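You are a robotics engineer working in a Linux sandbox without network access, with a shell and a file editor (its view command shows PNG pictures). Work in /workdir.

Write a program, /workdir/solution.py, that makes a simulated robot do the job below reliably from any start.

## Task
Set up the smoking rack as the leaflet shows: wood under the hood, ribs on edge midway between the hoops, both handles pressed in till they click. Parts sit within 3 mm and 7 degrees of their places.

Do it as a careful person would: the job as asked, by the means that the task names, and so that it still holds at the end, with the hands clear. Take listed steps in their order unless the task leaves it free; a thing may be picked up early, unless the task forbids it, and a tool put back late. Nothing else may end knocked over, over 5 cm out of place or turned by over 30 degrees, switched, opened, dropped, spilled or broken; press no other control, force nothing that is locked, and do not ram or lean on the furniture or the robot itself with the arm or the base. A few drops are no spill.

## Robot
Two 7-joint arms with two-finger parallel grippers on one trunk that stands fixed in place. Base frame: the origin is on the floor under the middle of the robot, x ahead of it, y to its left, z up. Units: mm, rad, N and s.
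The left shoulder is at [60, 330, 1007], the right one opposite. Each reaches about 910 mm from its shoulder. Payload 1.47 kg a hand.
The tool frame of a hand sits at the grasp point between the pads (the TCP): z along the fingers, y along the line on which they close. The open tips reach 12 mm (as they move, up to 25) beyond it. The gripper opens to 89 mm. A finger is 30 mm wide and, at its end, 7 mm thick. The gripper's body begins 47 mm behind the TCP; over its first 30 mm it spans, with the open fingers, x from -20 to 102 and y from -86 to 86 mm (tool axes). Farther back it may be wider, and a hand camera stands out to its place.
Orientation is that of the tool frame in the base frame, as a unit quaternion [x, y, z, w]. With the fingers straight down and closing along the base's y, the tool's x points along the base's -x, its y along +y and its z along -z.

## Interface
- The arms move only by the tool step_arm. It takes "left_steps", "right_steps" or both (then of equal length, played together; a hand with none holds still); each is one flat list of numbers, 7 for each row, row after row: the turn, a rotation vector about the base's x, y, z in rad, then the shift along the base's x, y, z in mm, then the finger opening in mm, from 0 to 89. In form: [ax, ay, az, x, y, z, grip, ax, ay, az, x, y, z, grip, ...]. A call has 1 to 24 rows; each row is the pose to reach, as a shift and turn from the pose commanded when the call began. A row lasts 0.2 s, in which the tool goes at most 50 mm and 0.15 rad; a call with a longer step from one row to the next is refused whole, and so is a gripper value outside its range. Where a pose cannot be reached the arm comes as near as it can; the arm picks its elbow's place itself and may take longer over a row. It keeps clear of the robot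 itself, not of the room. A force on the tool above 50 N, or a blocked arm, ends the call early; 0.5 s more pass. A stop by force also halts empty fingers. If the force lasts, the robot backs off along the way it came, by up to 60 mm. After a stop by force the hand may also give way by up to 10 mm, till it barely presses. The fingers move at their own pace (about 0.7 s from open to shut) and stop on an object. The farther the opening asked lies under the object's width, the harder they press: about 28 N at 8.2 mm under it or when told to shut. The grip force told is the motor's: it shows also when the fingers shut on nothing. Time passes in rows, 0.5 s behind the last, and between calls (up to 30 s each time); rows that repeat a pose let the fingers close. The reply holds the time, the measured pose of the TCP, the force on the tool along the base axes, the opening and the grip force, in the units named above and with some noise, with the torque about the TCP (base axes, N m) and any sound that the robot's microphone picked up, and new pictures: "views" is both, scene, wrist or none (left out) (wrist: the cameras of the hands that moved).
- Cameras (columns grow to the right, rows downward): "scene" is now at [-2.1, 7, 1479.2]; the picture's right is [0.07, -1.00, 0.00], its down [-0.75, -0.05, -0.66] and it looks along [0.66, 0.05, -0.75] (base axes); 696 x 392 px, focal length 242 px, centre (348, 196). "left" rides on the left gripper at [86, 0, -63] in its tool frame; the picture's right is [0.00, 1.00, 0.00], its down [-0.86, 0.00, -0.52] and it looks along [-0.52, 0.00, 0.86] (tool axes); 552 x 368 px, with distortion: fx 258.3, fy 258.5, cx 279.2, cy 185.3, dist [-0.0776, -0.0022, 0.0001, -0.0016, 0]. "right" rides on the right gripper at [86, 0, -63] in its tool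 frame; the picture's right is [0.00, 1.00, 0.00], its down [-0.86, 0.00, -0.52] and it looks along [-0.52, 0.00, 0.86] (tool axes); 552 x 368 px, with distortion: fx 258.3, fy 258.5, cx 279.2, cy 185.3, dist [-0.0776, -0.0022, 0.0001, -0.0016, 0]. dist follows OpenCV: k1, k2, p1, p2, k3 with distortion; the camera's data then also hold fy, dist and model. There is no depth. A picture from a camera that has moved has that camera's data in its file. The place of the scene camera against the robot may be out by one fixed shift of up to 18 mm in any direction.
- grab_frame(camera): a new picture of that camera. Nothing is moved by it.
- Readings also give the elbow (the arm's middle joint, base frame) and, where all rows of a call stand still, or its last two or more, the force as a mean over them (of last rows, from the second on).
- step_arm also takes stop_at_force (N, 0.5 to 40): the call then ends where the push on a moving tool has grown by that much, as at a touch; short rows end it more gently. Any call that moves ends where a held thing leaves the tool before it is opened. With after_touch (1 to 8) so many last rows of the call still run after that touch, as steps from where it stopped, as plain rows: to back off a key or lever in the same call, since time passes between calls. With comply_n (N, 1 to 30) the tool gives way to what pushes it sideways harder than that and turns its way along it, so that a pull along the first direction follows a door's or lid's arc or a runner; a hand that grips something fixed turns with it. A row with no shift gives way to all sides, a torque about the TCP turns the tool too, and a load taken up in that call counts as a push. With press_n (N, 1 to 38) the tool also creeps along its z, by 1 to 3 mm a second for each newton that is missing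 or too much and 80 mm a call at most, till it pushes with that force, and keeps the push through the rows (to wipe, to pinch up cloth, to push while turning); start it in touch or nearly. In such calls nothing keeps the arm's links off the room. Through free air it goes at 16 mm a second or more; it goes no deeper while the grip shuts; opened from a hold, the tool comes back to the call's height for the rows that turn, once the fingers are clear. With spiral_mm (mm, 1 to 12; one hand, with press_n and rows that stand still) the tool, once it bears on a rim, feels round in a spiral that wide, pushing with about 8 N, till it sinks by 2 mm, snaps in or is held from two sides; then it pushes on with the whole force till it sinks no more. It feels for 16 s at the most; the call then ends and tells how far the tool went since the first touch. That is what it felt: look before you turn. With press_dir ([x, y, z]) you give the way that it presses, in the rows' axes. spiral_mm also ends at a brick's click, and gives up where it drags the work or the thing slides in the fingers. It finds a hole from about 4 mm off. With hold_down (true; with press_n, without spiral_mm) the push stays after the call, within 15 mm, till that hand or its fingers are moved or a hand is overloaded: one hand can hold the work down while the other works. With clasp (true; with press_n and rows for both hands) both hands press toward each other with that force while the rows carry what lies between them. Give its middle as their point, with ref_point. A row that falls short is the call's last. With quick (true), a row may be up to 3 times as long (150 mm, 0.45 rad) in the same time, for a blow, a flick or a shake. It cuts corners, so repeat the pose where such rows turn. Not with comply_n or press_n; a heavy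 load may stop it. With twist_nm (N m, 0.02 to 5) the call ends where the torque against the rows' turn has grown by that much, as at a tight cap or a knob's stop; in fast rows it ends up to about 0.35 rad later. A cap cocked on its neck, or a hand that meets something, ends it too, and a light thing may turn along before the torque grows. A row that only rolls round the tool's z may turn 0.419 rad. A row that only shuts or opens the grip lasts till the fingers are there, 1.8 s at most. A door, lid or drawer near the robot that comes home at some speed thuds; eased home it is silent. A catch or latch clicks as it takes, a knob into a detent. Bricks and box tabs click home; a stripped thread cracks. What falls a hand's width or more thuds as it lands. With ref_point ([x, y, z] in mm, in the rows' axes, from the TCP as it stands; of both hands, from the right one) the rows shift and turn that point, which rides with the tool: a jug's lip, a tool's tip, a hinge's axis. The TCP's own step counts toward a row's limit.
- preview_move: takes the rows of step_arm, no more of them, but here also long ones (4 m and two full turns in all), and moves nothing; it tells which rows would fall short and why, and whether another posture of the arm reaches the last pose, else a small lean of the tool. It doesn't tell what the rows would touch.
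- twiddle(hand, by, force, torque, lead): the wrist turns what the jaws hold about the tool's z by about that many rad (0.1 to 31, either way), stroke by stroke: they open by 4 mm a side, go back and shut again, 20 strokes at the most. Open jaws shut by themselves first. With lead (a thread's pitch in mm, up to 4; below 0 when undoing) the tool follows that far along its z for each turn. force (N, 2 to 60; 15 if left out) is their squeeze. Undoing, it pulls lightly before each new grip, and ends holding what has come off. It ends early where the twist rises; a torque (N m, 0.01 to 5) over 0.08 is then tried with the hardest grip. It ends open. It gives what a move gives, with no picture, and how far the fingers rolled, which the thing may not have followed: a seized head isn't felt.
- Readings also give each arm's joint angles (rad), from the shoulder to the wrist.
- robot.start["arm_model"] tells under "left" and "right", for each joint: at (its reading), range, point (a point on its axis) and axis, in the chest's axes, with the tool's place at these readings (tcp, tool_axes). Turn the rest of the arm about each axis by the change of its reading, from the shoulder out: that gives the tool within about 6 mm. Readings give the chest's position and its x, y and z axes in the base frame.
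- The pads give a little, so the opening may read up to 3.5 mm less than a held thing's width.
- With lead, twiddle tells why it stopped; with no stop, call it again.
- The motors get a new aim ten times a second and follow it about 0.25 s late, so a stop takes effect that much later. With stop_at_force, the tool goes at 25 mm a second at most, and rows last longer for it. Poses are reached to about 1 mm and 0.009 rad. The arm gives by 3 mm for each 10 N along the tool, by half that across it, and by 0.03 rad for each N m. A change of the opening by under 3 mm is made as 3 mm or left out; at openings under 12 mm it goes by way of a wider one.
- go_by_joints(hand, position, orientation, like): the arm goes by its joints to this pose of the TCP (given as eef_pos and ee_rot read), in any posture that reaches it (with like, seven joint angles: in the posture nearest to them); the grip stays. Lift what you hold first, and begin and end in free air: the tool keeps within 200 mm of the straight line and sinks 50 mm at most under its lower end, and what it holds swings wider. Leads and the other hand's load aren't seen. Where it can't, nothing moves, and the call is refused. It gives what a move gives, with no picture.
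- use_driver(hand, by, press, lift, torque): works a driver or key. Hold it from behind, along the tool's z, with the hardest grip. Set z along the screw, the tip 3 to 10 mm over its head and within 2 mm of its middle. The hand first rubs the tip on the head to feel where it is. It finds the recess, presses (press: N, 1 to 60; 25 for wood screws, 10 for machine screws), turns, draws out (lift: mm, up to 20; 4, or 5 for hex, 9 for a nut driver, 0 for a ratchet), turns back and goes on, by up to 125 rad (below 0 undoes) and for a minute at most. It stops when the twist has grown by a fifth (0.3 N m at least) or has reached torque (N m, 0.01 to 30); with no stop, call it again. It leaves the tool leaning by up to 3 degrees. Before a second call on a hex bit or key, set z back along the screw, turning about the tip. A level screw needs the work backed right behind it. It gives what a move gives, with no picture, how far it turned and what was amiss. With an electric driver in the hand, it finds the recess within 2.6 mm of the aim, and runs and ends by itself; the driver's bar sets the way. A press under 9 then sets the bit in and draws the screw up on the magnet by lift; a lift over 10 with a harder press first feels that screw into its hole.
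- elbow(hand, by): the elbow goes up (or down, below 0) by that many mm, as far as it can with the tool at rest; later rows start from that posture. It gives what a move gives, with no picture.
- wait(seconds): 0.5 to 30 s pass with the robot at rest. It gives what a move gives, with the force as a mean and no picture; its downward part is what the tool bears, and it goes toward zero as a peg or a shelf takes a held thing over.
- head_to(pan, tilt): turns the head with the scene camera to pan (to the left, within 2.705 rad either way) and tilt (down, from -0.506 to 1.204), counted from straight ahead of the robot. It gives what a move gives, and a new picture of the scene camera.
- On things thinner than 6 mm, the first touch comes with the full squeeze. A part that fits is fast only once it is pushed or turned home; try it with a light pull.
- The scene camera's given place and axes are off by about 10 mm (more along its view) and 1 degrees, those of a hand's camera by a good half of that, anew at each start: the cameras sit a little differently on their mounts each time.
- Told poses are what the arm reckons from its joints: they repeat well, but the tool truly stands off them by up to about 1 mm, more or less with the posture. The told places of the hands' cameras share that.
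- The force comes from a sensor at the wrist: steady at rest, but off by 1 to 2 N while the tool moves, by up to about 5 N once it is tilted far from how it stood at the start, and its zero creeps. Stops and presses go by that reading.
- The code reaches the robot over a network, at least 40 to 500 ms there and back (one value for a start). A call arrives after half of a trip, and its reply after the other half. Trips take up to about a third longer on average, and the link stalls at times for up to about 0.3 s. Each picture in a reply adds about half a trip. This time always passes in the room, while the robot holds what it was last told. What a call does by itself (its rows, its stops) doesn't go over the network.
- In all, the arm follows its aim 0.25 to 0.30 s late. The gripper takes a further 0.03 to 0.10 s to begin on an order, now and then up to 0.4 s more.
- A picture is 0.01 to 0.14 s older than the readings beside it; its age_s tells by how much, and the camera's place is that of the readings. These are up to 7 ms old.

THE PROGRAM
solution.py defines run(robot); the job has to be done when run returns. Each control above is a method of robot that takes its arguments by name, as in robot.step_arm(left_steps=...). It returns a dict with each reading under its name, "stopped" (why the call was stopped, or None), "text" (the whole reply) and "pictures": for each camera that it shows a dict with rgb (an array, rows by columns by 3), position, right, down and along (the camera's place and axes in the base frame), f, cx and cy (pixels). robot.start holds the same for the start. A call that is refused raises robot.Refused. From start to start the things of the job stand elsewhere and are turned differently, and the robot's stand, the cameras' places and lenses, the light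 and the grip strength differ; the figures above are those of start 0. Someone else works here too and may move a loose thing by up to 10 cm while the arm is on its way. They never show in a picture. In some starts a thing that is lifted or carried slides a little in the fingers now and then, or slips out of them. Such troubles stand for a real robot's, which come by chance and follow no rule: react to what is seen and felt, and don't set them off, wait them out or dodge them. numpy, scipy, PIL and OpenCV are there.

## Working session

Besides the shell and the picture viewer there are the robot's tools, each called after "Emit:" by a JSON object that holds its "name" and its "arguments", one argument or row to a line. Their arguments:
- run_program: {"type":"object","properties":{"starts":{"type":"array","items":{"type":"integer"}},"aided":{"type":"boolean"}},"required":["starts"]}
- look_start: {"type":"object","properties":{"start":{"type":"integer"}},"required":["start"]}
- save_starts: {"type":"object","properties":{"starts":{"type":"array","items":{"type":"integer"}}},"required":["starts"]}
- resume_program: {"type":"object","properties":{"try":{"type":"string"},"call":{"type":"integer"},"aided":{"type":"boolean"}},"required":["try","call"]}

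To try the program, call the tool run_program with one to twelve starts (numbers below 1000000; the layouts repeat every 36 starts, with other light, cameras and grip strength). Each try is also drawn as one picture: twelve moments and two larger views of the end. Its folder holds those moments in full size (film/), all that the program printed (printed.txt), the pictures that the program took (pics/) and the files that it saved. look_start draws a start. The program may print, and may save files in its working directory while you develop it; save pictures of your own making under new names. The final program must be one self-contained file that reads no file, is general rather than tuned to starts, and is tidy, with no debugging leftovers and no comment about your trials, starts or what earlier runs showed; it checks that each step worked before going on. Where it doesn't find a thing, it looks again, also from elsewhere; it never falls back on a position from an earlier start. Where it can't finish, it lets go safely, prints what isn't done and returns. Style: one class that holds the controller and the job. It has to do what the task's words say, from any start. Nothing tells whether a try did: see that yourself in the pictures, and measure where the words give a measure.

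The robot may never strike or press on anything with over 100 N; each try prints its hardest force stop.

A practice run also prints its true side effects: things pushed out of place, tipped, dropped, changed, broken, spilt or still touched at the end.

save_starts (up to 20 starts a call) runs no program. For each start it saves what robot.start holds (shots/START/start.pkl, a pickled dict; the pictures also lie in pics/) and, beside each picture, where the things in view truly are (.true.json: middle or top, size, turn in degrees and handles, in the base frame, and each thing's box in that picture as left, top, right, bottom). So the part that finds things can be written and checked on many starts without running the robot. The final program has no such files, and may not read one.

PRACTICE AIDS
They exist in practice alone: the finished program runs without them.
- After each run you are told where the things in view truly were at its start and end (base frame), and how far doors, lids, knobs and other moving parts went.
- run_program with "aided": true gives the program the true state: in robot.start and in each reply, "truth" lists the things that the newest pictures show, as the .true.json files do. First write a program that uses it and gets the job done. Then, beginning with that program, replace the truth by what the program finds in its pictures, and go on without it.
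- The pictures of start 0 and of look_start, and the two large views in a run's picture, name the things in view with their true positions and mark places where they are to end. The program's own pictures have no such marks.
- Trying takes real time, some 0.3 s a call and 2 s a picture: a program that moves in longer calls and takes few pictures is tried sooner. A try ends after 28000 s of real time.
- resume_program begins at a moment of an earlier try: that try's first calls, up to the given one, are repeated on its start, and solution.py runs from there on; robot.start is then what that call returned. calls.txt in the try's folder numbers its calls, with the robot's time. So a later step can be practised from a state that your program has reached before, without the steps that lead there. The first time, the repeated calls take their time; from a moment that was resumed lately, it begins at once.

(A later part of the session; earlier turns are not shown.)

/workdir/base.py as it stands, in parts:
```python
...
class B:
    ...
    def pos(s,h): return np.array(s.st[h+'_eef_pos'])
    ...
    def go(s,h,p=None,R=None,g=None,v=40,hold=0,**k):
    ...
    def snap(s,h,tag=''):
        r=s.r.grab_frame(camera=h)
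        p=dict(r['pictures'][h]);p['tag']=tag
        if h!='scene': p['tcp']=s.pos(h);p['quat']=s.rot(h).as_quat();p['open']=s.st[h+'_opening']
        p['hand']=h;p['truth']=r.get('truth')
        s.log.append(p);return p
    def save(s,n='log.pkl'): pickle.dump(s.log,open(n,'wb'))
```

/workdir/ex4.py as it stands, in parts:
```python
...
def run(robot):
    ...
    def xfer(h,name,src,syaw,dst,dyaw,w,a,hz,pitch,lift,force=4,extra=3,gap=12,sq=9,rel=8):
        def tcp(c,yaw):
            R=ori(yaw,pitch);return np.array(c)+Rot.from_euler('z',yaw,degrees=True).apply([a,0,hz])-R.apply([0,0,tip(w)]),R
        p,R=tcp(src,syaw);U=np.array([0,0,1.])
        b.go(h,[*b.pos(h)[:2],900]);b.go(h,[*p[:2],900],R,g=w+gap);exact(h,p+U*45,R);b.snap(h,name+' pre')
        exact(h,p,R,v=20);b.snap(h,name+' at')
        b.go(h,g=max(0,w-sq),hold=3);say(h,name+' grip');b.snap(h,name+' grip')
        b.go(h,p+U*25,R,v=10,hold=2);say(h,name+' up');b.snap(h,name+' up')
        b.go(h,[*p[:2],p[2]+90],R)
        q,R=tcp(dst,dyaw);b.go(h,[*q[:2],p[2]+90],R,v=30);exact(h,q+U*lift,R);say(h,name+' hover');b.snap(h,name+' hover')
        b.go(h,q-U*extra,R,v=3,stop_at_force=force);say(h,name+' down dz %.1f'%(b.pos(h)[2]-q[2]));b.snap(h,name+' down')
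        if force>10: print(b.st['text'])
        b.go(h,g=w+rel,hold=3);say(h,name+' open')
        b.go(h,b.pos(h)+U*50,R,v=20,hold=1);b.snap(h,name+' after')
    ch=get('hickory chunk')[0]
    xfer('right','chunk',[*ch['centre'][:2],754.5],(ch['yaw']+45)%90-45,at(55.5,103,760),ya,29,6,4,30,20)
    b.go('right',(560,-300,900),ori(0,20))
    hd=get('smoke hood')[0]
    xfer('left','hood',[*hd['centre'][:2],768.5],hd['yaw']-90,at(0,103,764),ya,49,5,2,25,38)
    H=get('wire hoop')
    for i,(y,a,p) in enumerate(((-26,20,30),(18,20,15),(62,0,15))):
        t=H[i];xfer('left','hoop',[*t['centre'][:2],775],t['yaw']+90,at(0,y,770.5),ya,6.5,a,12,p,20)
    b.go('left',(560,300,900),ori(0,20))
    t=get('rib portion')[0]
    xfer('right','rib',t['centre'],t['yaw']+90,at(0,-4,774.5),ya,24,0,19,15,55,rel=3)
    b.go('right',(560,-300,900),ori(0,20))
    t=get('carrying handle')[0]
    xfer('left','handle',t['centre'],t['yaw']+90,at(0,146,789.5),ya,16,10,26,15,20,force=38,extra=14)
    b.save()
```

View /workdir/v/a.png

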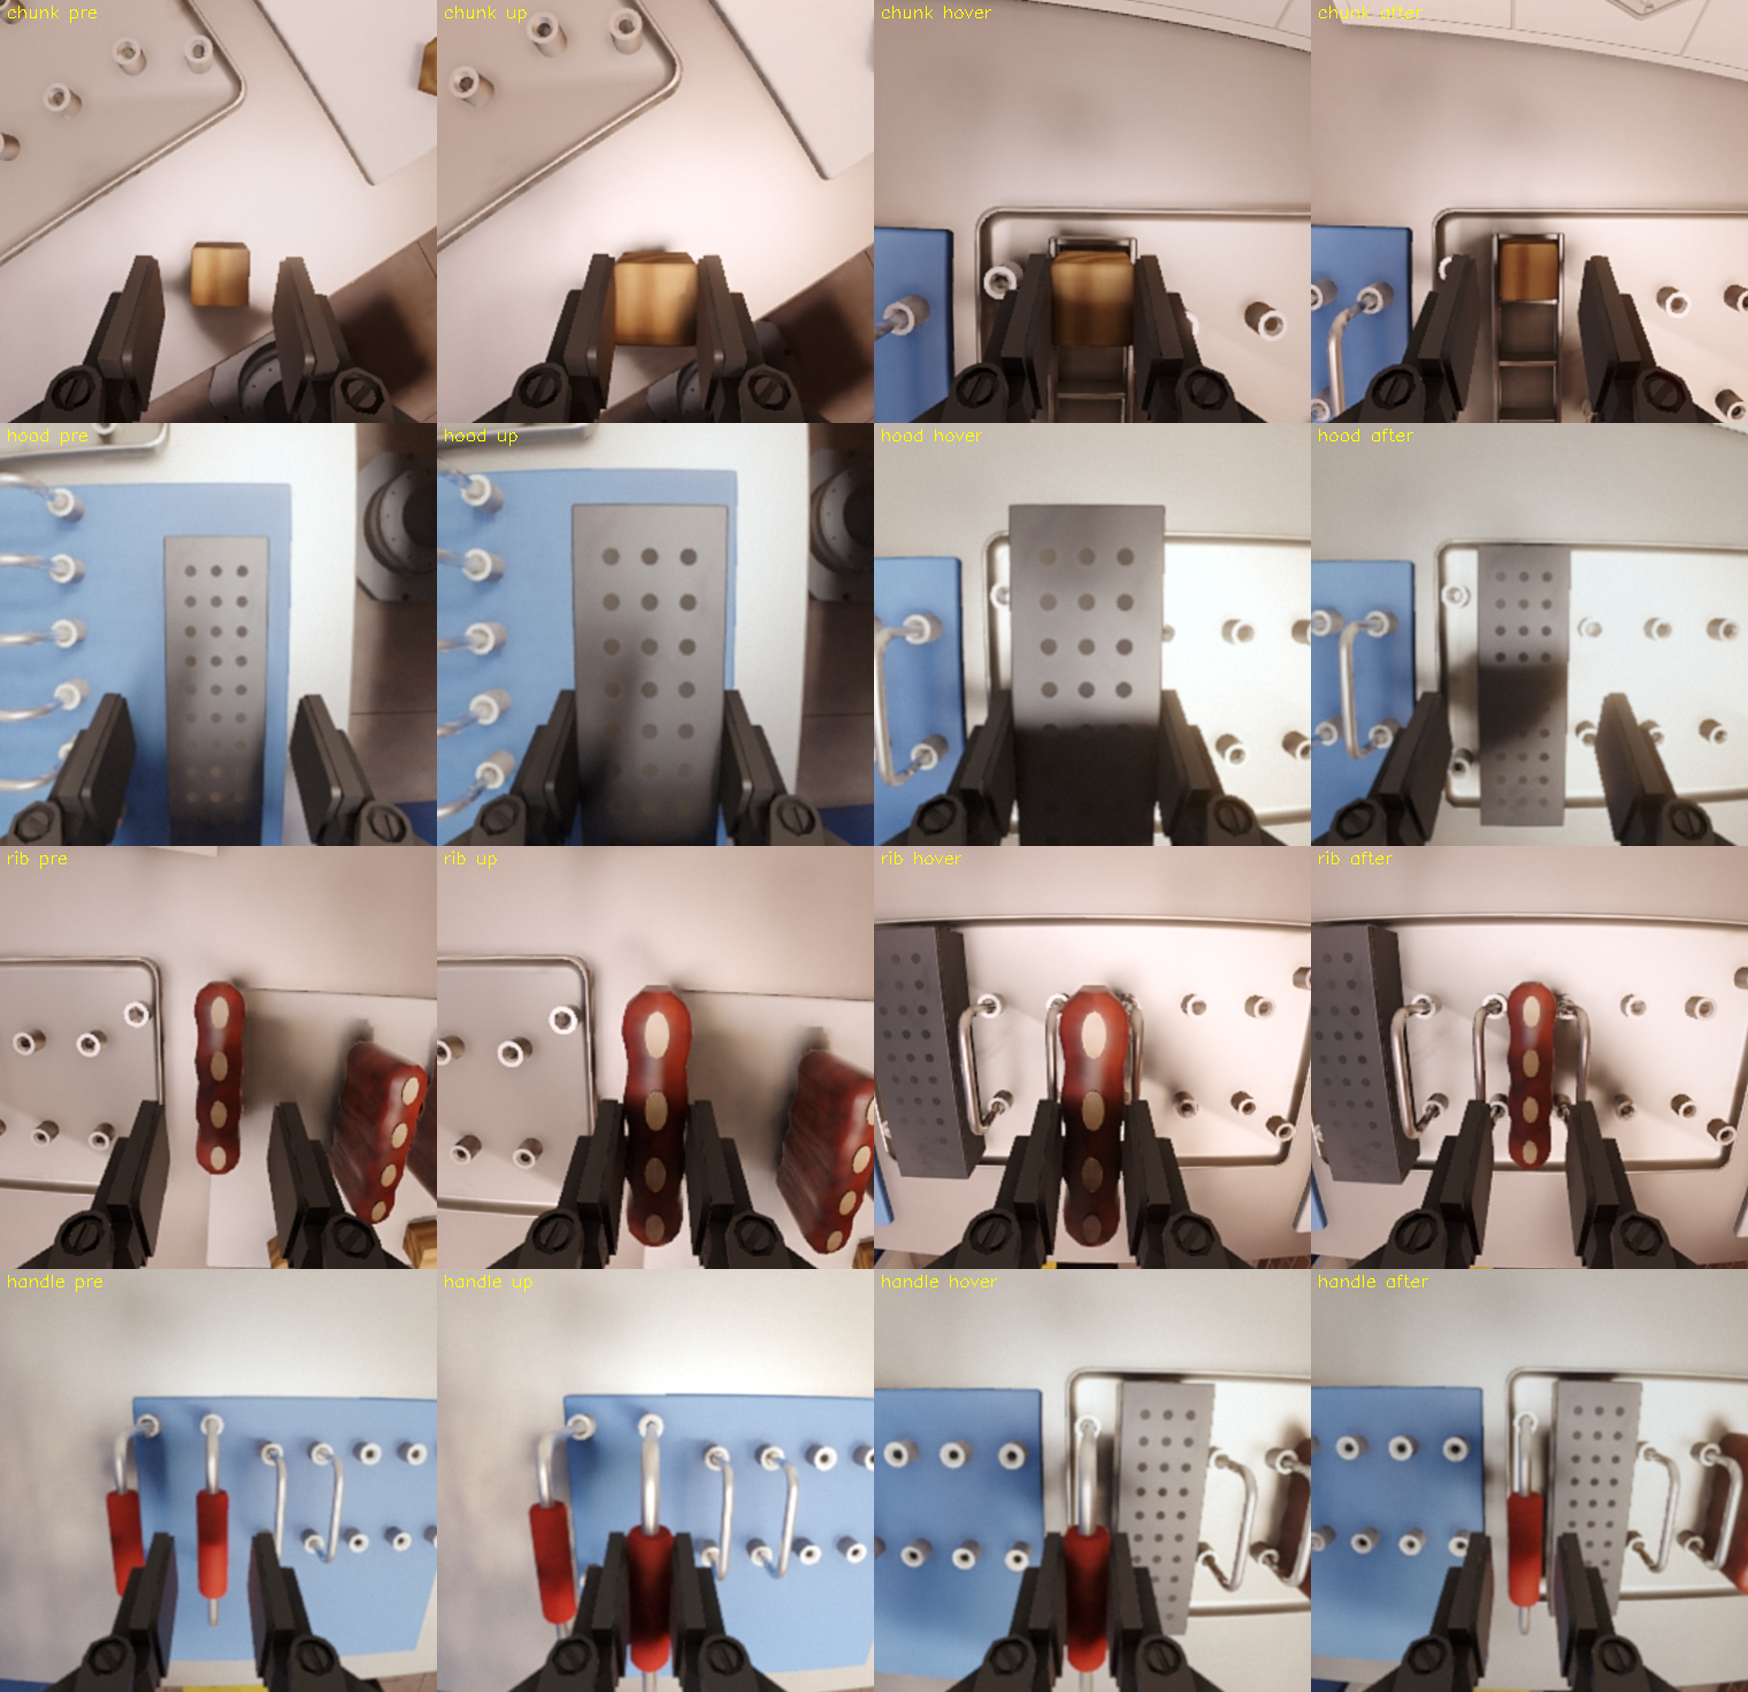

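View /workdir/v/b.png

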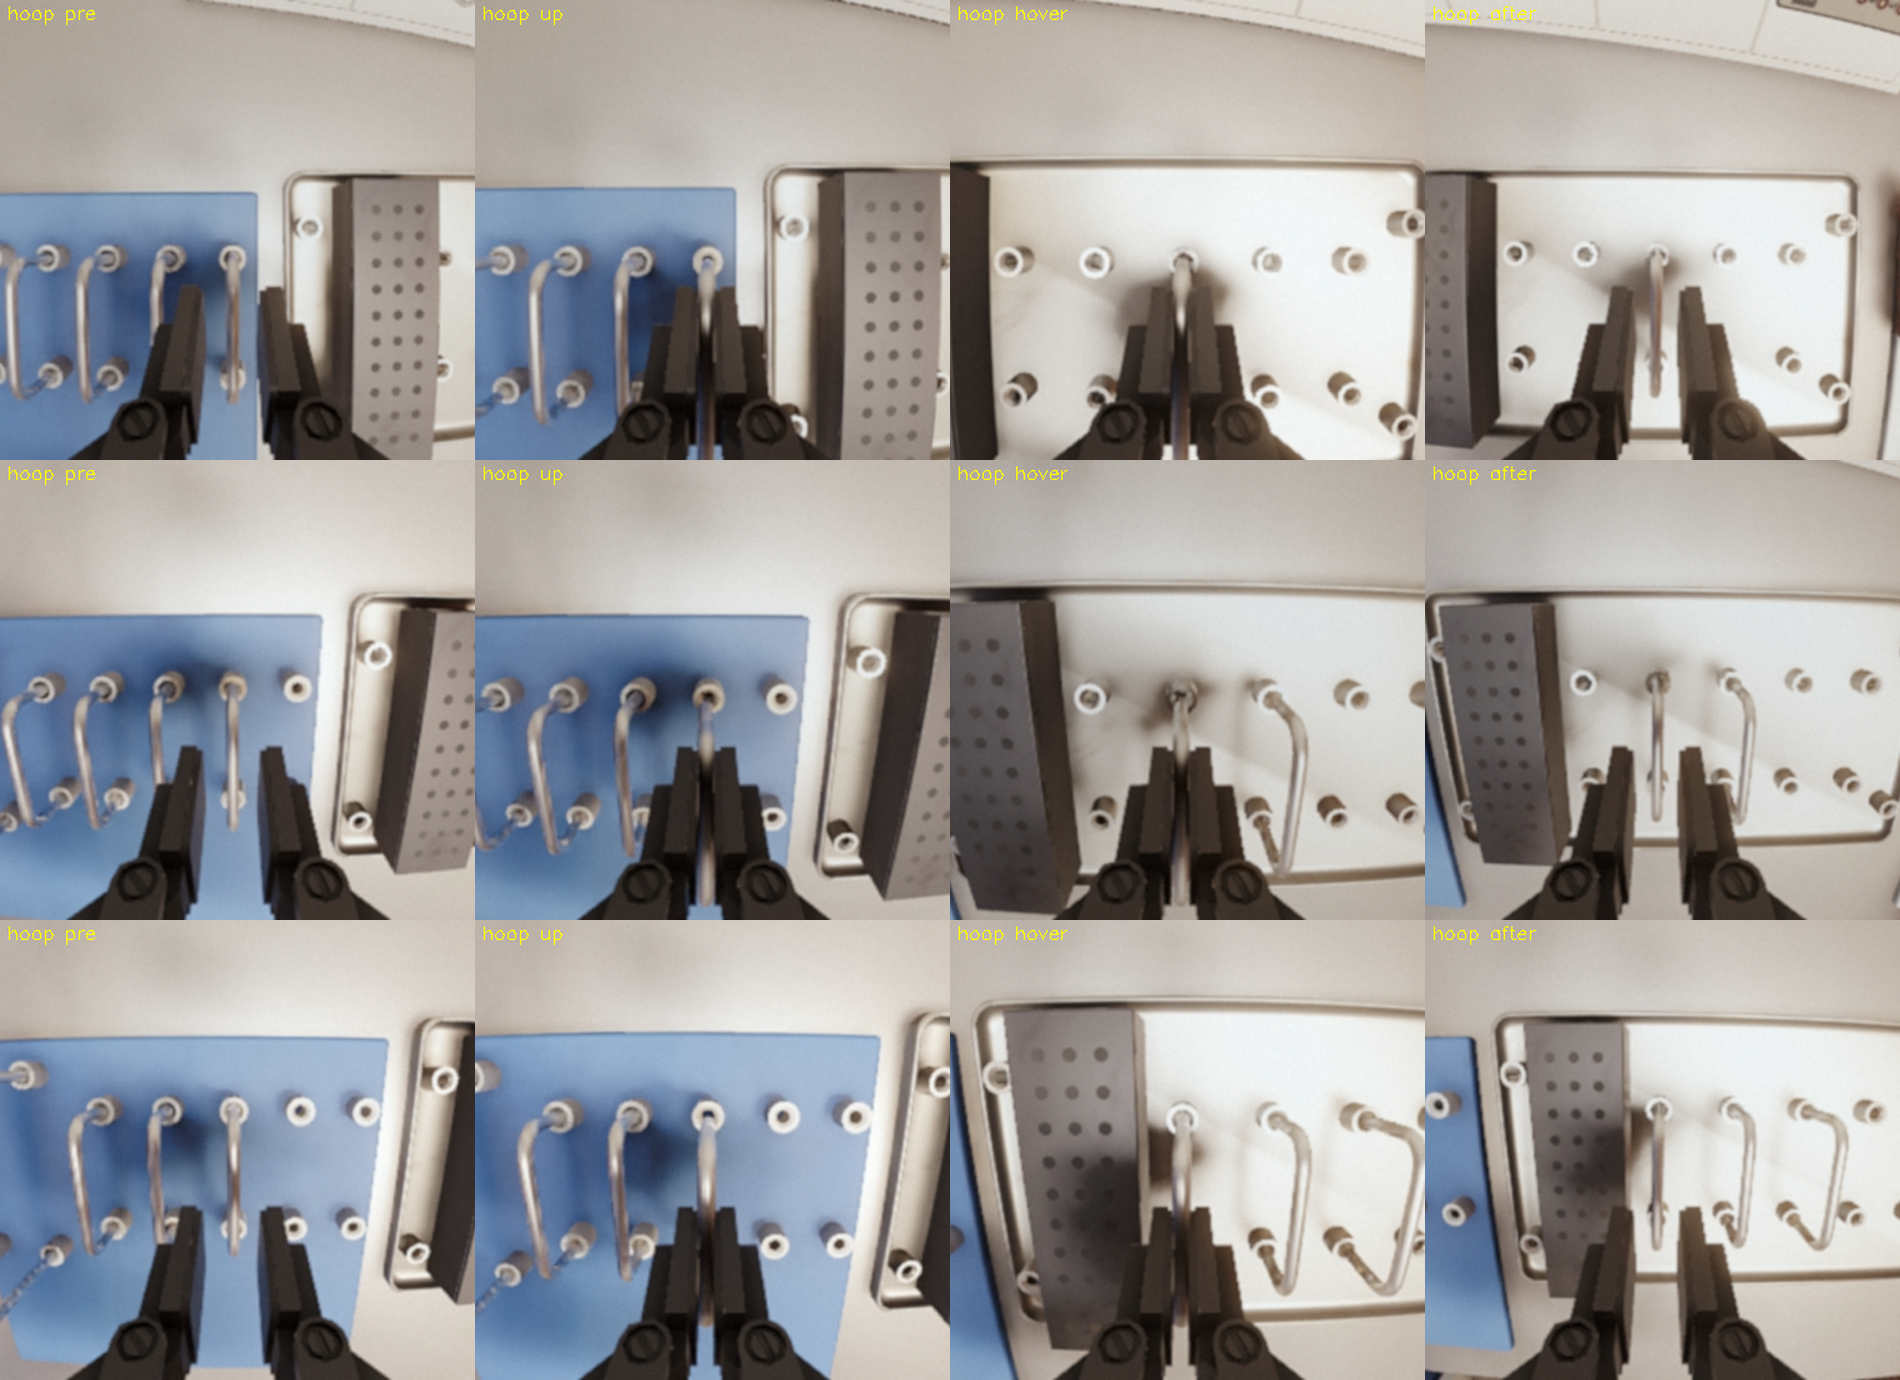

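```bash
cd /workdir; python - <<'E'
s=open('ex4.py').read()
a=s.index("        b.go(h,q-U*extra");b=s.index("        b.go(h,g=w+rel")
s=s[:a]+'''        for i in range(60):
            r=robot.step_arm(**{h+'_steps':[0,0,0,0,0,-1.5,max(0,w-sq)]*2});b.st=r
            tt=[t['centre'] for t in r['truth'] if t['name'].endswith(name) and np.linalg.norm(np.array(t['centre'][:2])-dst[:2])<15]
            print('cmd %.1f'%(lift-1.5*(i+1)),(b.pos(h)-q).round(1),r[h+'_ft_force'],r[h+'_moment'],tt,r['stopped'] or '',[l for l in r['text'].split('\\n') if not l.startswith(('left','right','chest','head','t:'))],[k for k in r if not k.startswith(('left','right','chest','head','t','stopped'))])
            if r[h+'_ft_force'][2]>force or lift-1.5*i<-25: break
        b.go(h,b.pos(h)+U*0,hold=1)
'''+s[b:]
a=s.index("    ch=get(");b=s.index("    b.save()")
s=s[:a]+'''    H=get('wire hoop')
    t=H[0];xfer('left','hoop',[*t['centre'][:2],775],t['yaw']+90,at(0,62,770),ya,6,4,12,15,18,force=25)
    t=get('carrying handle')[0]
    xfer('left','handle',t['centre'],t['yaw']+90,at(0,146,789),ya,16,4,26,15,18,force=36,sq=16)
'''+s[b:]
s=s.replace("b.snap(h,name+' pre')","pass").replace(";b.snap(h,name+' at')","").replace(";b.snap(h,name+' grip')","").replace(";b.snap(h,name+' up')","")
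open('ex5.py','w').write(s)
E
cat base.py ex5.py > solution.py
```

```text
(no output)
```

Emit:
{"name": "run_program", "arguments": {
  "starts": [1],
  "aided": true
}}

```text
start 1: the program ran to its end; ended at 113 s after 92 calls; force stops 0; side effects: none; picture: runs/008_start1/film.png
truly, at the start (base frame, mm): smoking pan middle [706.0, -5.0, 749.0], turned -90.0 degrees; hickory chunk middle [547.0, -99.0, 754.0], turned 147.0 degrees; hickory chunk middle [572.0, -267.0, 764.0], turned -136.0 degrees; hickory chunk middle [578.0, -384.0, 764.0], turned -84.0 degrees; hickory chunk middle [617.0, -491.0, 754.0], turned -173.0 degrees; smoke hood middle [589.0, 292.0, 768.0], turned -1.0 degrees; wire hoop middle [708.0, 187.0, 775.0], turned -91.0 degrees; wire hoop middle [709.0, 223.0, 775.0], turned -91.0 degrees; wire hoop middle [709.0, 259.0, 775.0], turned -91.0 degrees; wire hoop middle [710.0, 295.0, 775.0], turned -91.0 degrees; wire hoop middle [710.0, 331.0, 775.0], turned -91.0 degrees; rib portion middle [733.0, -203.0, 779.0], turned -89.0 degrees; rib portion middle [698.0, -298.0, 779.0], turned -91.0 degrees; rib portion middle [697.0, -360.0, 779.0], turned -93.0 degrees; rib portion middle [696.0, -422.0, 779.0], turned -95.0 degrees; carrying handle middle [711.0, 373.0, 794.0], turned -91.0 degrees
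truly, at the end (base frame, mm): smoking pan middle [707.0, -6.0, 749.0], turned -90.0 degrees; hickory chunk middle [547.0, -99.0, 754.0], turned 147.0 degrees; hickory chunk middle [572.0, -267.0, 764.0], turned -136.0 degrees; hickory chunk middle [578.0, -384.0, 764.0], turned -84.0 degrees; hickory chunk middle [617.0, -491.0, 754.0], turned -173.0 degrees; smoke hood middle [589.0, 292.0, 768.0], turned -1.0 degrees; wire hoop middle [707.0, 56.0, 770.0], turned -90.0 degrees; wire hoop middle [709.0, 223.0, 775.0], turned -91.0 degrees; wire hoop middle [709.0, 259.0, 775.0], turned -91.0 degrees; wire hoop middle [710.0, 295.0, 775.0], turned -91.0 degrees; wire hoop middle [710.0, 331.0, 775.0], turned -91.0 degrees; rib portion middle [733.0, -203.0, 779.0], turned -89.0 degrees; rib portion middle [698.0, -298.0, 779.0], turned -91.0 degrees; rib portion middle [697.0, -360.0, 779.0], turned -93.0 degrees; rib portion middle [696.0, -422.0, 779.0], turned -95.0 degrees; carrying handle middle [707.0, 141.0, 790.0], turned -90.0 degrees
96.0]]  [] ['pictures']
cmd 6.0 [0.3 0.2 5.7] [-0.2, 0.1, -0.9] [-0.03, -0.07, 0.0] [[706.0, 141.0, 795.0]]  [] ['pictures']
cmd 4.5 [ 0.3 -0.2  4.6] [0.0, 0.1, -0.6] [-0.03, -0.01, 0.01] [[706.0, 141.0, 794.0]]  [] ['pictures']
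cmd 3.0 [ 0.5 -0.2  3.2] [-0.1, -0.2, -0.6] [0.04, -0.01, 0.02] [[706.0, 141.0, 792.0]]  [] ['pictures']
cmd 1.5 [-0.  -0.1  1.9] [0.8, -0.2, -0.1] [0.02, -0.07, 0.01] [[706.0, 141.0, 791.0]]  [] ['pictures']
cmd 0.0 [ 0.1 -0.2  1.2] [-0.3, -0.2, 2.7] [0.07, -0.06, 0.02] [[706.0, 141.0, 790.0]]  [] ['pictures']
cmd -1.5 [ 0.3 -0.3  1.1] [-0.7, 0.1, 3.4] [0.04, -0.04, 0.01] [[706.0, 141.0, 790.0]]  [] ['pictures']
cmd -3.0 [ 0.2 -0.4  1.1] [-0.5, 0.3, 5.3] [0.05, 0.0, 0.0] [[706.0, 140.0, 790.0]]  [] ['pictures']
cmd -4.5 [ 0.3 -0.3  1.1] [-0.6, -0.1, 6.4] [0.04, 0.05, 0.0] [[706.0, 141.0, 790.0]]  [] ['pictures']
cmd -6.0 [ 0.6 -0.5  1. ] [-1.8, 0.8, 9.0] [0.11, 0.09, -0.04] [[706.0, 140.0, 790.0]]  [] ['pictures']
cmd -7.5 [ 1.  -0.3  0.8] [-2.3, 0.4, 10.2] [0.1, 0.13, -0.01] [[707.0, 141.0, 790.0]]  [] ['pictures']
cmd -9.0 [ 1.5 -0.7  0.8] [-3.1, 1.2, 12.4] [0.12, 0.13, -0.03] [[707.0, 140.0, 790.0]]  [] ['pictures']
cmd -10.5 [ 1.6 -0.6  0.7] [-2.6, 0.7, 13.3] [0.1, 0.14, -0.01] [[707.0, 140.0, 790.0]]  [] ['pictures']
cmd -12.0 [ 2.  -0.7  0.6] [-2.9, 0.6, 14.2] [0.1, 0.11, 0.0] [[707.0, 140.0, 790.0]]  [] ['pictures']
cmd -13.5 [ 2.8 -0.9  0.3] [-3.1, 0.8, 16.4] [0.09, 0.01, -0.01] [[708.0, 140.0, 790.0]]  [] ['pictures']
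cmd -15.0 [ 2.7 -1.   0.3] [-4.2, 1.1, 17.9] [0.11, 0.02, -0.01] [[708.0, 140.0, 790.0]]  [] ['pictures']
cmd -16.5 [ 2.8 -1.4  0.1] [-6.0, 1.3, 20.3] [0.11, -0.02, -0.01] [[708.0, 140.0, 790.0]]  [] ['pictures']
cmd -18.0 [ 2.7 -2.   0.2] [-6.8, 1.3, 21.7] [0.07, 0.0, 0.01] [[708.0, 140.0, 790.0]]  [] ['pictures']
cmd -19.5 [ 2.7 -2.2  0.2] [-7.6, 1.3, 22.9] [0.08, 0.0, 0.01] [[708.0, 140.0, 790.0]]  [] ['pictures']
cmd -21.0 [ 2.4 -3.9 -0.4] [-9.0, 0.7, 24.8] [0.07, -0.03, 0.04] [[708.0, 139.0, 790.0]]  [] ['pictures']
cmd -22.5 [ 2.4 -3.9 -0.5] [-10.0, 0.4, 26.2] [0.06, -0.03, 0.05] [[708.0, 139.0, 790.0]]  [] ['pictures']
cmd -24.0 [ 2.5 -3.9 -0.6] [-10.9, 0.8, 27.7] [0.03, -0.07, 0.07] [[708.0, 139.0, 790.0]]  [] ['pictures']
cmd -25.5 [ 3.3 -3.9 -1.8] [-10.4, 1.2, 28.2] [-0.06, -0.08, 0.04] [[708.0, 139.0, 790.0]]  [] ['pictures']
cmd -27.0 [ 3.3 -3.9 -2.3] [-9.4, 1.0, 28.9] [-0.06, -0.11, 0.03] [[708.0, 139.0, 790.0]]  [] ['pictures']
handle open [707.2 137.2 837.3] [0.1, -0.3, -0.2] 24.5 0.0 None []
```

```bash
cd /workdir; cut -c1-170 runs/008_start1/printed.txt | sed "s/ \[\] \['pictures'\]//; s/\.0,/,/g"
```

```text
hoop grip [705.4 186.2 810.6] [-0.5, -0.4, 0.3] 5.9 27.1 None []
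hoop up [705.4 187.5 836.1] [-0.1, -0.4, -0.2] 5.9 27.2 None []
hoop hover [703.2  56.9 823.3] [0.3, 0, 0.1] 5.9 26.9 None []
cmd 16.5 [-0.3  0.8 16.5] [-0.1, -0.1, -0.3] [0.01, -0.03, 0.01] [[706, 58, 786.0]] 
cmd 15.0 [-0.4  0.8 15.5] [-0.1, 0.1, -0.2] [-0.01, -0.02, 0.0] [[706, 58, 785.0]] 
cmd 13.5 [-0.2  0.5 13.2] [0.2, -0.2, 0.0] [0.03, 0.03, 0.01] [[706, 58, 783.0]] 
cmd 12.0 [-0.3  0.5 12. ] [0, 0, -0.3] [0.01, 0, 0.01] [[706, 58, 782.0]] 
cmd 10.5 [-0.   0.3 11.4] [0, -0.6, 0.4] [-0.04, 0, -0.02] [[706, 58, 781.0]] 
cmd 9.0 [-0.2 -0.2 10.5] [-0.9, -0.6, 2.5] [-0.1, -0.03, -0.03] [[706, 57, 781.0]] 
cmd 7.5 [-0.3 -0.1 10.4] [-1.8, -0.6, 4.8] [-0.1, 0.02, 0.01] [[706, 57, 781.0]] 
cmd 6.0 [-0.1 -0.2  9.2] [-1.6, -1, 5.1] [-0.06, -0.06, 0.03] [[706, 57, 779.0]] 
cmd 4.5 [-0.1  0.   8.6] [-2.7, -0.5, 6.2] [-0.06, -0.09, 0.02] [[706, 57, 779.0]] 
cmd 3.0 [-0.  -0.1  7.8] [-2.6, -0.4, 6.2] [-0.07, -0.13, 0.0] [[706, 57, 778.0]] 
cmd 1.5 [-0.2 -0.3  6.8] [-3.1, -0.2, 7.5] [-0.05, -0.11, 0.0] [[706, 57, 777.0]] 
cmd 0.0 [ 0.1 -0.1  6.1] [-3.8, -0.2, 8.1] [0.01, -0.14, 0.0] [[706, 57, 776.0]] 
cmd -1.5 [ 0.1 -0.2  5.7] [-5.1, 0, 10.1] [0.08, -0.12, 0.04] [[706, 57, 776.0]] 
cmd -3.0 [0.4 0.1 3.7] [-5.1, 0.8, 10.4] [0.06, 0.09, 0.01] [[707, 57, 774.0]] 
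cmd -4.5 [ 0.1 -0.3  1.9] [-4.8, 0.8, 9.1] [0.06, -0.11, 0.02] [[706, 57, 772.0]] 
cmd -6.0 [-0.2 -0.3  0.5] [-4.9, 0.3, 9.6] [0.01, -0.12, 0.02] [[706, 57, 771.0]] 
cmd -7.5 [-0.3 -0.3 -0.3] [-6, 0.7, 11.0] [0.03, -0.1, 0.02] [[707, 57, 770.0]] 
cmd -9.0 [-0.3 -0.5 -0.3] [-5.8, 0.5, 11.2] [0, -0.31, 0.05] [[707, 57, 770.0]] 
cmd -10.5 [-0.3 -0.5 -0.3] [-8.1, 1.7, 14.6] [0.04, -0.05, 0.04] [[707, 57, 770.0]] 
cmd -12.0 [-0.3 -0.5 -0.3] [-8.8, 2.3, 16.0] [0.03, 0, 0.03] [[707, 57, 770.0]] 
cmd -13.5 [ 0.1 -0.7 -0.5] [-9.1, 2.4, 18.1] [0.05, 0.06, 0.02] [[707, 57, 770.0]] 
cmd -15.0 [ 0.1 -0.7 -0.5] [-8.7, 2.6, 19.2] [0.04, 0.07, 0.02] [[707, 57, 770.0]] 
cmd -16.5 [ 0.1 -0.7 -0.5] [-10.5, 3.5, 21.8] [0.05, 0.06, 0.01] [[707, 57, 770.0]] 
cmd -18.0 [ 0.3 -1.1 -0.8] [-10.7, 3, 22.7] [0.08, 0.02, 0.04] [[707, 56, 770.0]] 
cmd -19.5 [ 0.5 -1.3 -1. ] [-11.9, 3, 24.1] [0.07, 0, 0.04] [[707, 56, 770.0]] 
cmd -21.0 [ 0.8 -1.6 -1.5] [-12.2, 3.4, 25.6] [0.05, 0, 0.02] [[707, 56, 770.0]] 
hoop open [704.2  55.4 804.3] [0, -0.1, 0.5] 13.9 0.1 None []
handle grip [708.5 372.9 844. ] [-0.3, 0, 0.6] 16.1 28.5 None []
handle up [708.  373.  868.8] [-0.1, 0.1, -0.5] 16.1 28.0 None []
handle hover [703.1 141.1 856.5] [-0.2, -0.2, -0.1] 16.1 27.5 None []
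cmd 16.5 [-0.3  0.1 16.3] [-0.4, -0.1, -0.5] [0.02, -0.06, 0.01] [[705, 141, 805.0]] 
cmd 15.0 [-0.2  0.1 14.9] [0.2, -0.1, -0.5] [0.01, 0.04, 0.01] [[705, 141, 804.0]] 
cmd 13.5 [-0.3  0.1 13.6] [0.3, 0.1, -0.2] [-0.01, 0.05, 0.01] [[705, 141, 803.0]] 
cmd 12.0 [-0.3  0.  12. ] [0, 0.1, -0.5] [-0.02, -0.02, 0.01] [[705, 141, 801.0]] 
cmd 10.5 [ 0.1  0.  11. ] [0.4, -0.2, 0.5] [-0.04, -0.11, -0.01] [[706, 141, 800.0]] 
cmd 9.0 [ 0.1 -0.1  8.1] [0.5, -0.3, -0.8] [0, -0.06, 0.01] [[706, 141, 797.0]] 
cmd 7.5 [0.2 0.  7.2] [0, 0, -0.9] [-0.01, -0.07, 0.01] [[706, 141, 796.0]] 
cmd 6.0 [0.3 0.2 5.7] [-0.2, 0.1, -0.9] [-0.03, -0.07, 0.0] [[706, 141, 795.0]] 
cmd 4.5 [ 0.3 -0.2  4.6] [0, 0.1, -0.6] [-0.03, -0.01, 0.01] [[706, 141, 794.0]] 
cmd 3.0 [ 0.5 -0.2  3.2] [-0.1, -0.2, -0.6] [0.04, -0.01, 0.02] [[706, 141, 792.0]] 
cmd 1.5 [-0.  -0.1  1.9] [0.8, -0.2, -0.1] [0.02, -0.07, 0.01] [[706, 141, 791.0]] 
cmd 0.0 [ 0.1 -0.2  1.2] [-0.3, -0.2, 2.7] [0.07, -0.06, 0.02] [[706, 141, 790.0]] 
cmd -1.5 [ 0.3 -0.3  1.1] [-0.7, 0.1, 3.4] [0.04, -0.04, 0.01] [[706, 141, 790.0]] 
cmd -3.0 [ 0.2 -0.4  1.1] [-0.5, 0.3, 5.3] [0.05, 0, 0.0] [[706, 140, 790.0]] 
cmd -4.5 [ 0.3 -0.3  1.1] [-0.6, -0.1, 6.4] [0.04, 0.05, 0.0] [[706, 141, 790.0]] 
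cmd -6.0 [ 0.6 -0.5  1. ] [-1.8, 0.8, 9.0] [0.11, 0.09, -0.04] [[706, 140, 790.0]] 
cmd -7.5 [ 1.  -0.3  0.8] [-2.3, 0.4, 10.2] [0.1, 0.13, -0.01] [[707, 141, 790.0]] 
cmd -9.0 [ 1.5 -0.7  0.8] [-3.1, 1.2, 12.4] [0.12, 0.13, -0.03] [[707, 140, 790.0]] 
cmd -10.5 [ 1.6 -0.6  0.7] [-2.6, 0.7, 13.3] [0.1, 0.14, -0.01] [[707, 140, 790.0]] 
cmd -12.0 [ 2.  -0.7  0.6] [-2.9, 0.6, 14.2] [0.1, 0.11, 0.0] [[707, 140, 790.0]] 
cmd -13.5 [ 2.8 -0.9  0.3] [-3.1, 0.8, 16.4] [0.09, 0.01, -0.01] [[708, 140, 790.0]] 
cmd -15.0 [ 2.7 -1.   0.3] [-4.2, 1.1, 17.9] [0.11, 0.02, -0.01] [[708, 140, 790.0]] 
cmd -16.5 [ 2.8 -1.4  0.1] [-6, 1.3, 20.3] [0.11, -0.02, -0.01] [[708, 140, 790.0]] 
cmd -18.0 [ 2.7 -2.   0.2] [-6.8, 1.3, 21.7] [0.07, 0, 0.01] [[708, 140, 790.0]] 
cmd -19.5 [ 2.7 -2.2  0.2] [-7.6, 1.3, 22.9] [0.08, 0, 0.01] [[708, 140, 790.0]] 
cmd -21.0 [ 2.4 -3.9 -0.4] [-9, 0.7, 24.8] [0.07, -0.03, 0.04] [[708, 139, 790.0]] 
cmd -22.5 [ 2.4 -3.9 -0.5] [-10, 0.4, 26.2] [0.06, -0.03, 0.05] [[708, 139, 790.0]] 
cmd -24.0 [ 2.5 -3.9 -0.6] [-10.9, 0.8, 27.7] [0.03, -0.07, 0.07] [[708, 139, 790.0]] 
cmd -25.5 [ 3.3 -3.9 -1.8] [-10.4, 1.2, 28.2] [-0.06, -0.08, 0.04] [[708, 139, 790.0]] 
cmd -27.0 [ 3.3 -3.9 -2.3] [-9.4, 1, 28.9] [-0.06, -0.11, 0.03] [[708, 139, 790.0]] 
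handle open [707.2 137.2 837.3] [0.1, -0.3, -0.2] 24.5 0.0 None []
```

```bash
cd /workdir && ls -la && cat base.py && cat ex5.py
```

```text
total 152492
drwxr-xr-x  7 agent agent      4096 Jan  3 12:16 .
drwxr-xr-x 22 root  root       4096 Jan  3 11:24 ..
-rw-r--r--  1 agent agent      1804 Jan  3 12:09 base.py
-rw-r--r--  1 agent agent       254 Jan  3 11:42 crop.py
-rw-r--r--  1 agent agent      1194 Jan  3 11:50 ex1.py
-rw-r--r--  1 agent agent      1728 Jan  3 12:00 ex2.py
-rw-r--r--  1 agent agent      1004 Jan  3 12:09 ex3.py
-rw-r--r--  1 agent agent      2732 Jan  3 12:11 ex4.py
-rw-r--r--  1 agent agent      2562 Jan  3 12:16 ex5.py
-rw-r--r--  1 agent agent 156057369 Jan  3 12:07 geo.pkl
-rw-r--r--  1 agent agent      4648 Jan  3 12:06 geo.py
-rw-r--r--  1 agent agent       810 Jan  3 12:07 he.py
-rw-r--r--  1 agent agent      1328 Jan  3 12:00 kin.py
-rw-r--r--  1 agent agent      1398 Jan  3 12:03 lib.py
-rw-r--r--  1 agent agent       763 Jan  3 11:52 mont.py
drwxr-xr-x  2 agent agent      4096 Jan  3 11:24 pics
drwxr-xr-x  9 agent agent      4096 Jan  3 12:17 runs
drwxr-xr-x 42 agent agent      4096 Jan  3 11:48 shots
-rw-r--r--  1 agent agent      4366 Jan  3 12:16 solution.py
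drwxr-xr-x  3 agent agent      4096 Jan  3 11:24 start0
drwxr-xr-x  2 agent agent      4096 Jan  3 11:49 v
-rw-r--r--  1 agent agent      3652 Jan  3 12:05 vis.py
import numpy as np, cv2, pickle
from scipy.spatial.transform import Rotation as Rot
DOWN=Rot.from_quat([0,1,0,0])
def ori(yaw=0,pitch=0,roll=0):
    return Rot.from_euler('ZYX',[yaw,-pitch,180+roll],degrees=True)
class B:
    verbose=False
    def __init__(s,robot):
        s.r=robot;s.st=robot.start;s.grip={h:s.st[h+'_opening'] for h in('left','right')};s.log=[]
    def pos(s,h): return np.array(s.st[h+'_eef_pos'])
    def rot(s,h): return Rot.from_quat(s.st[h+'_ee_rot'])
    def go(s,h,p=None,R=None,g=None,v=40,hold=0,**k):
        p=s.pos(h) if p is None else np.array(p,float)
        R=s.rot(h) if R is None else R
        if g is not None: s.grip[h]=g
        d=p-s.pos(h);w=(R*s.rot(h).inv()).as_rotvec()
        n=int(max(1,np.ceil(np.linalg.norm(d)/v),np.ceil(np.linalg.norm(w)/.14)))
        if n+hold>24:
            s.go(h,s.pos(h)+d/2,Rot.from_rotvec(w/2)*s.rot(h),v=v,**k);return s.go(h,p,R,v=v,hold=hold,**k)
        rows=[]
        for i in list(range(1,n+1))+[n]*hold: rows+=[*map(float,w*i/n),*map(float,d*i/n),float(min(89,s.grip[h]))]
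        s.st=s.r.step_arm(**{h+'_steps':rows},**k)
        e=s.pos(h)-p;ew=(s.rot(h)*R.inv()).as_rotvec()
        if s.verbose: print(h,'t',s.st['t'],'to',p.round(1),'err',e.round(1),np.degrees(ew).round(2),'F',s.st[h+'_ft_force'],'M',s.st[h+'_moment'],'open',s.st[h+'_opening'],s.st[h+'_gripper_force'],'J',s.st[h+'_joint angles'],s.st['stopped'] or '', s.st.get('sound',''))
        return s.st
    def snap(s,h,tag=''):
        r=s.r.grab_frame(camera=h)
        p=dict(r['pictures'][h]);p['tag']=tag
        if h!='scene': p['tcp']=s.pos(h);p['quat']=s.rot(h).as_quat();p['open']=s.st[h+'_opening']
        p['hand']=h;p['truth']=r.get('truth')
        s.log.append(p);return p
    def save(s,n='log.pkl'): pickle.dump(s.log,open(n,'wb'))
def tip(o): return np.sqrt(55**2-(o/2-9)**2)-30
def run(robot):
    b=B(robot)
    T=robot.start['truth'];T=T['things'] if isinstance(T,dict) else T
    get=lambda n:[t for t in T if t['name']==n]
    pan=get('smoking pan')[0];c=np.array(pan['centre'],float);ya=pan['yaw']+90
    Rp=Rot.from_euler('z',ya,degrees=True)
    at=lambda x,y,z:np.r_[c[:2],0]+Rp.apply([x,y,z])
    for h,sg in(('left',1),('right',-1)):
        b.st=robot.go_by_joints(hand=h,position=[560,400*sg,980],orientation=list(map(float,ori(0,20).as_quat())),like=[-.9,.3,.8,2.1,-.4,.7,0])
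    def exact(h,p,R,**k):
        b.go(h,p,R,hold=1,**k)
        if np.linalg.norm(b.pos(h)-p)>.3: b.go(h,p,R,hold=1)
    def say(h,s): print(s,b.pos(h),b.st[h+'_ft_force'],b.st[h+'_opening'],b.st[h+'_gripper_force'],b.st['stopped'],[(k,v) for k,v in b.st.items() if 'sound' in k or 'hear' in k])
    def xfer(h,name,src,syaw,dst,dyaw,w,a,hz,pitch,lift,force=4,extra=3,gap=12,sq=9,rel=8):
        def tcp(c,yaw):
            R=ori(yaw,pitch);return np.array(c)+Rot.from_euler('z',yaw,degrees=True).apply([a,0,hz])-R.apply([0,0,tip(w)]),R
        p,R=tcp(src,syaw);U=np.array([0,0,1.])
        b.go(h,[*b.pos(h)[:2],900]);b.go(h,[*p[:2],900],R,g=w+gap);exact(h,p+U*45,R);pass
        exact(h,p,R,v=20)
        b.go(h,g=max(0,w-sq),hold=3);say(h,name+' grip')
        b.go(h,p+U*25,R,v=10,hold=2);say(h,name+' up')
        b.go(h,[*p[:2],p[2]+90],R)
        q,R=tcp(dst,dyaw);b.go(h,[*q[:2],p[2]+90],R,v=30);exact(h,q+U*lift,R);say(h,name+' hover');b.snap(h,name+' hover')
        for i in range(60):
            r=robot.step_arm(**{h+'_steps':[0,0,0,0,0,-1.5,max(0,w-sq)]*2});b.st=r
            tt=[t['centre'] for t in r['truth'] if t['name'].endswith(name) and np.linalg.norm(np.array(t['centre'][:2])-dst[:2])<15]
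            print('cmd %.1f'%(lift-1.5*(i+1)),(b.pos(h)-q).round(1),r[h+'_ft_force'],r[h+'_moment'],tt,r['stopped'] or '',[l for l in r['text'].split('\n') if not l.startswith(('left','right','chest','head','t:'))],[k for k in r if not k.startswith(('left','right','chest','head','t','stopped'))])
            if r[h+'_ft_force'][2]>force or lift-1.5*i<-25: break
        b.go(h,b.pos(h)+U*0,hold=1)
        b.go(h,g=w+rel,hold=3);say(h,name+' open')
        b.go(h,b.pos(h)+U*50,R,v=20,hold=1);b.snap(h,name+' after')
    H=get('wire hoop')
    t=H[0];xfer('left','hoop',[*t['centre'][:2],775],t['yaw']+90,at(0,62,770),ya,6,4,12,15,18,force=25)
    t=get('carrying handle')[0]
    xfer('left','handle',t['centre'],t['yaw']+90,at(0,146,789),ya,16,4,26,15,18,force=36,sq=16)
    b.save()
```

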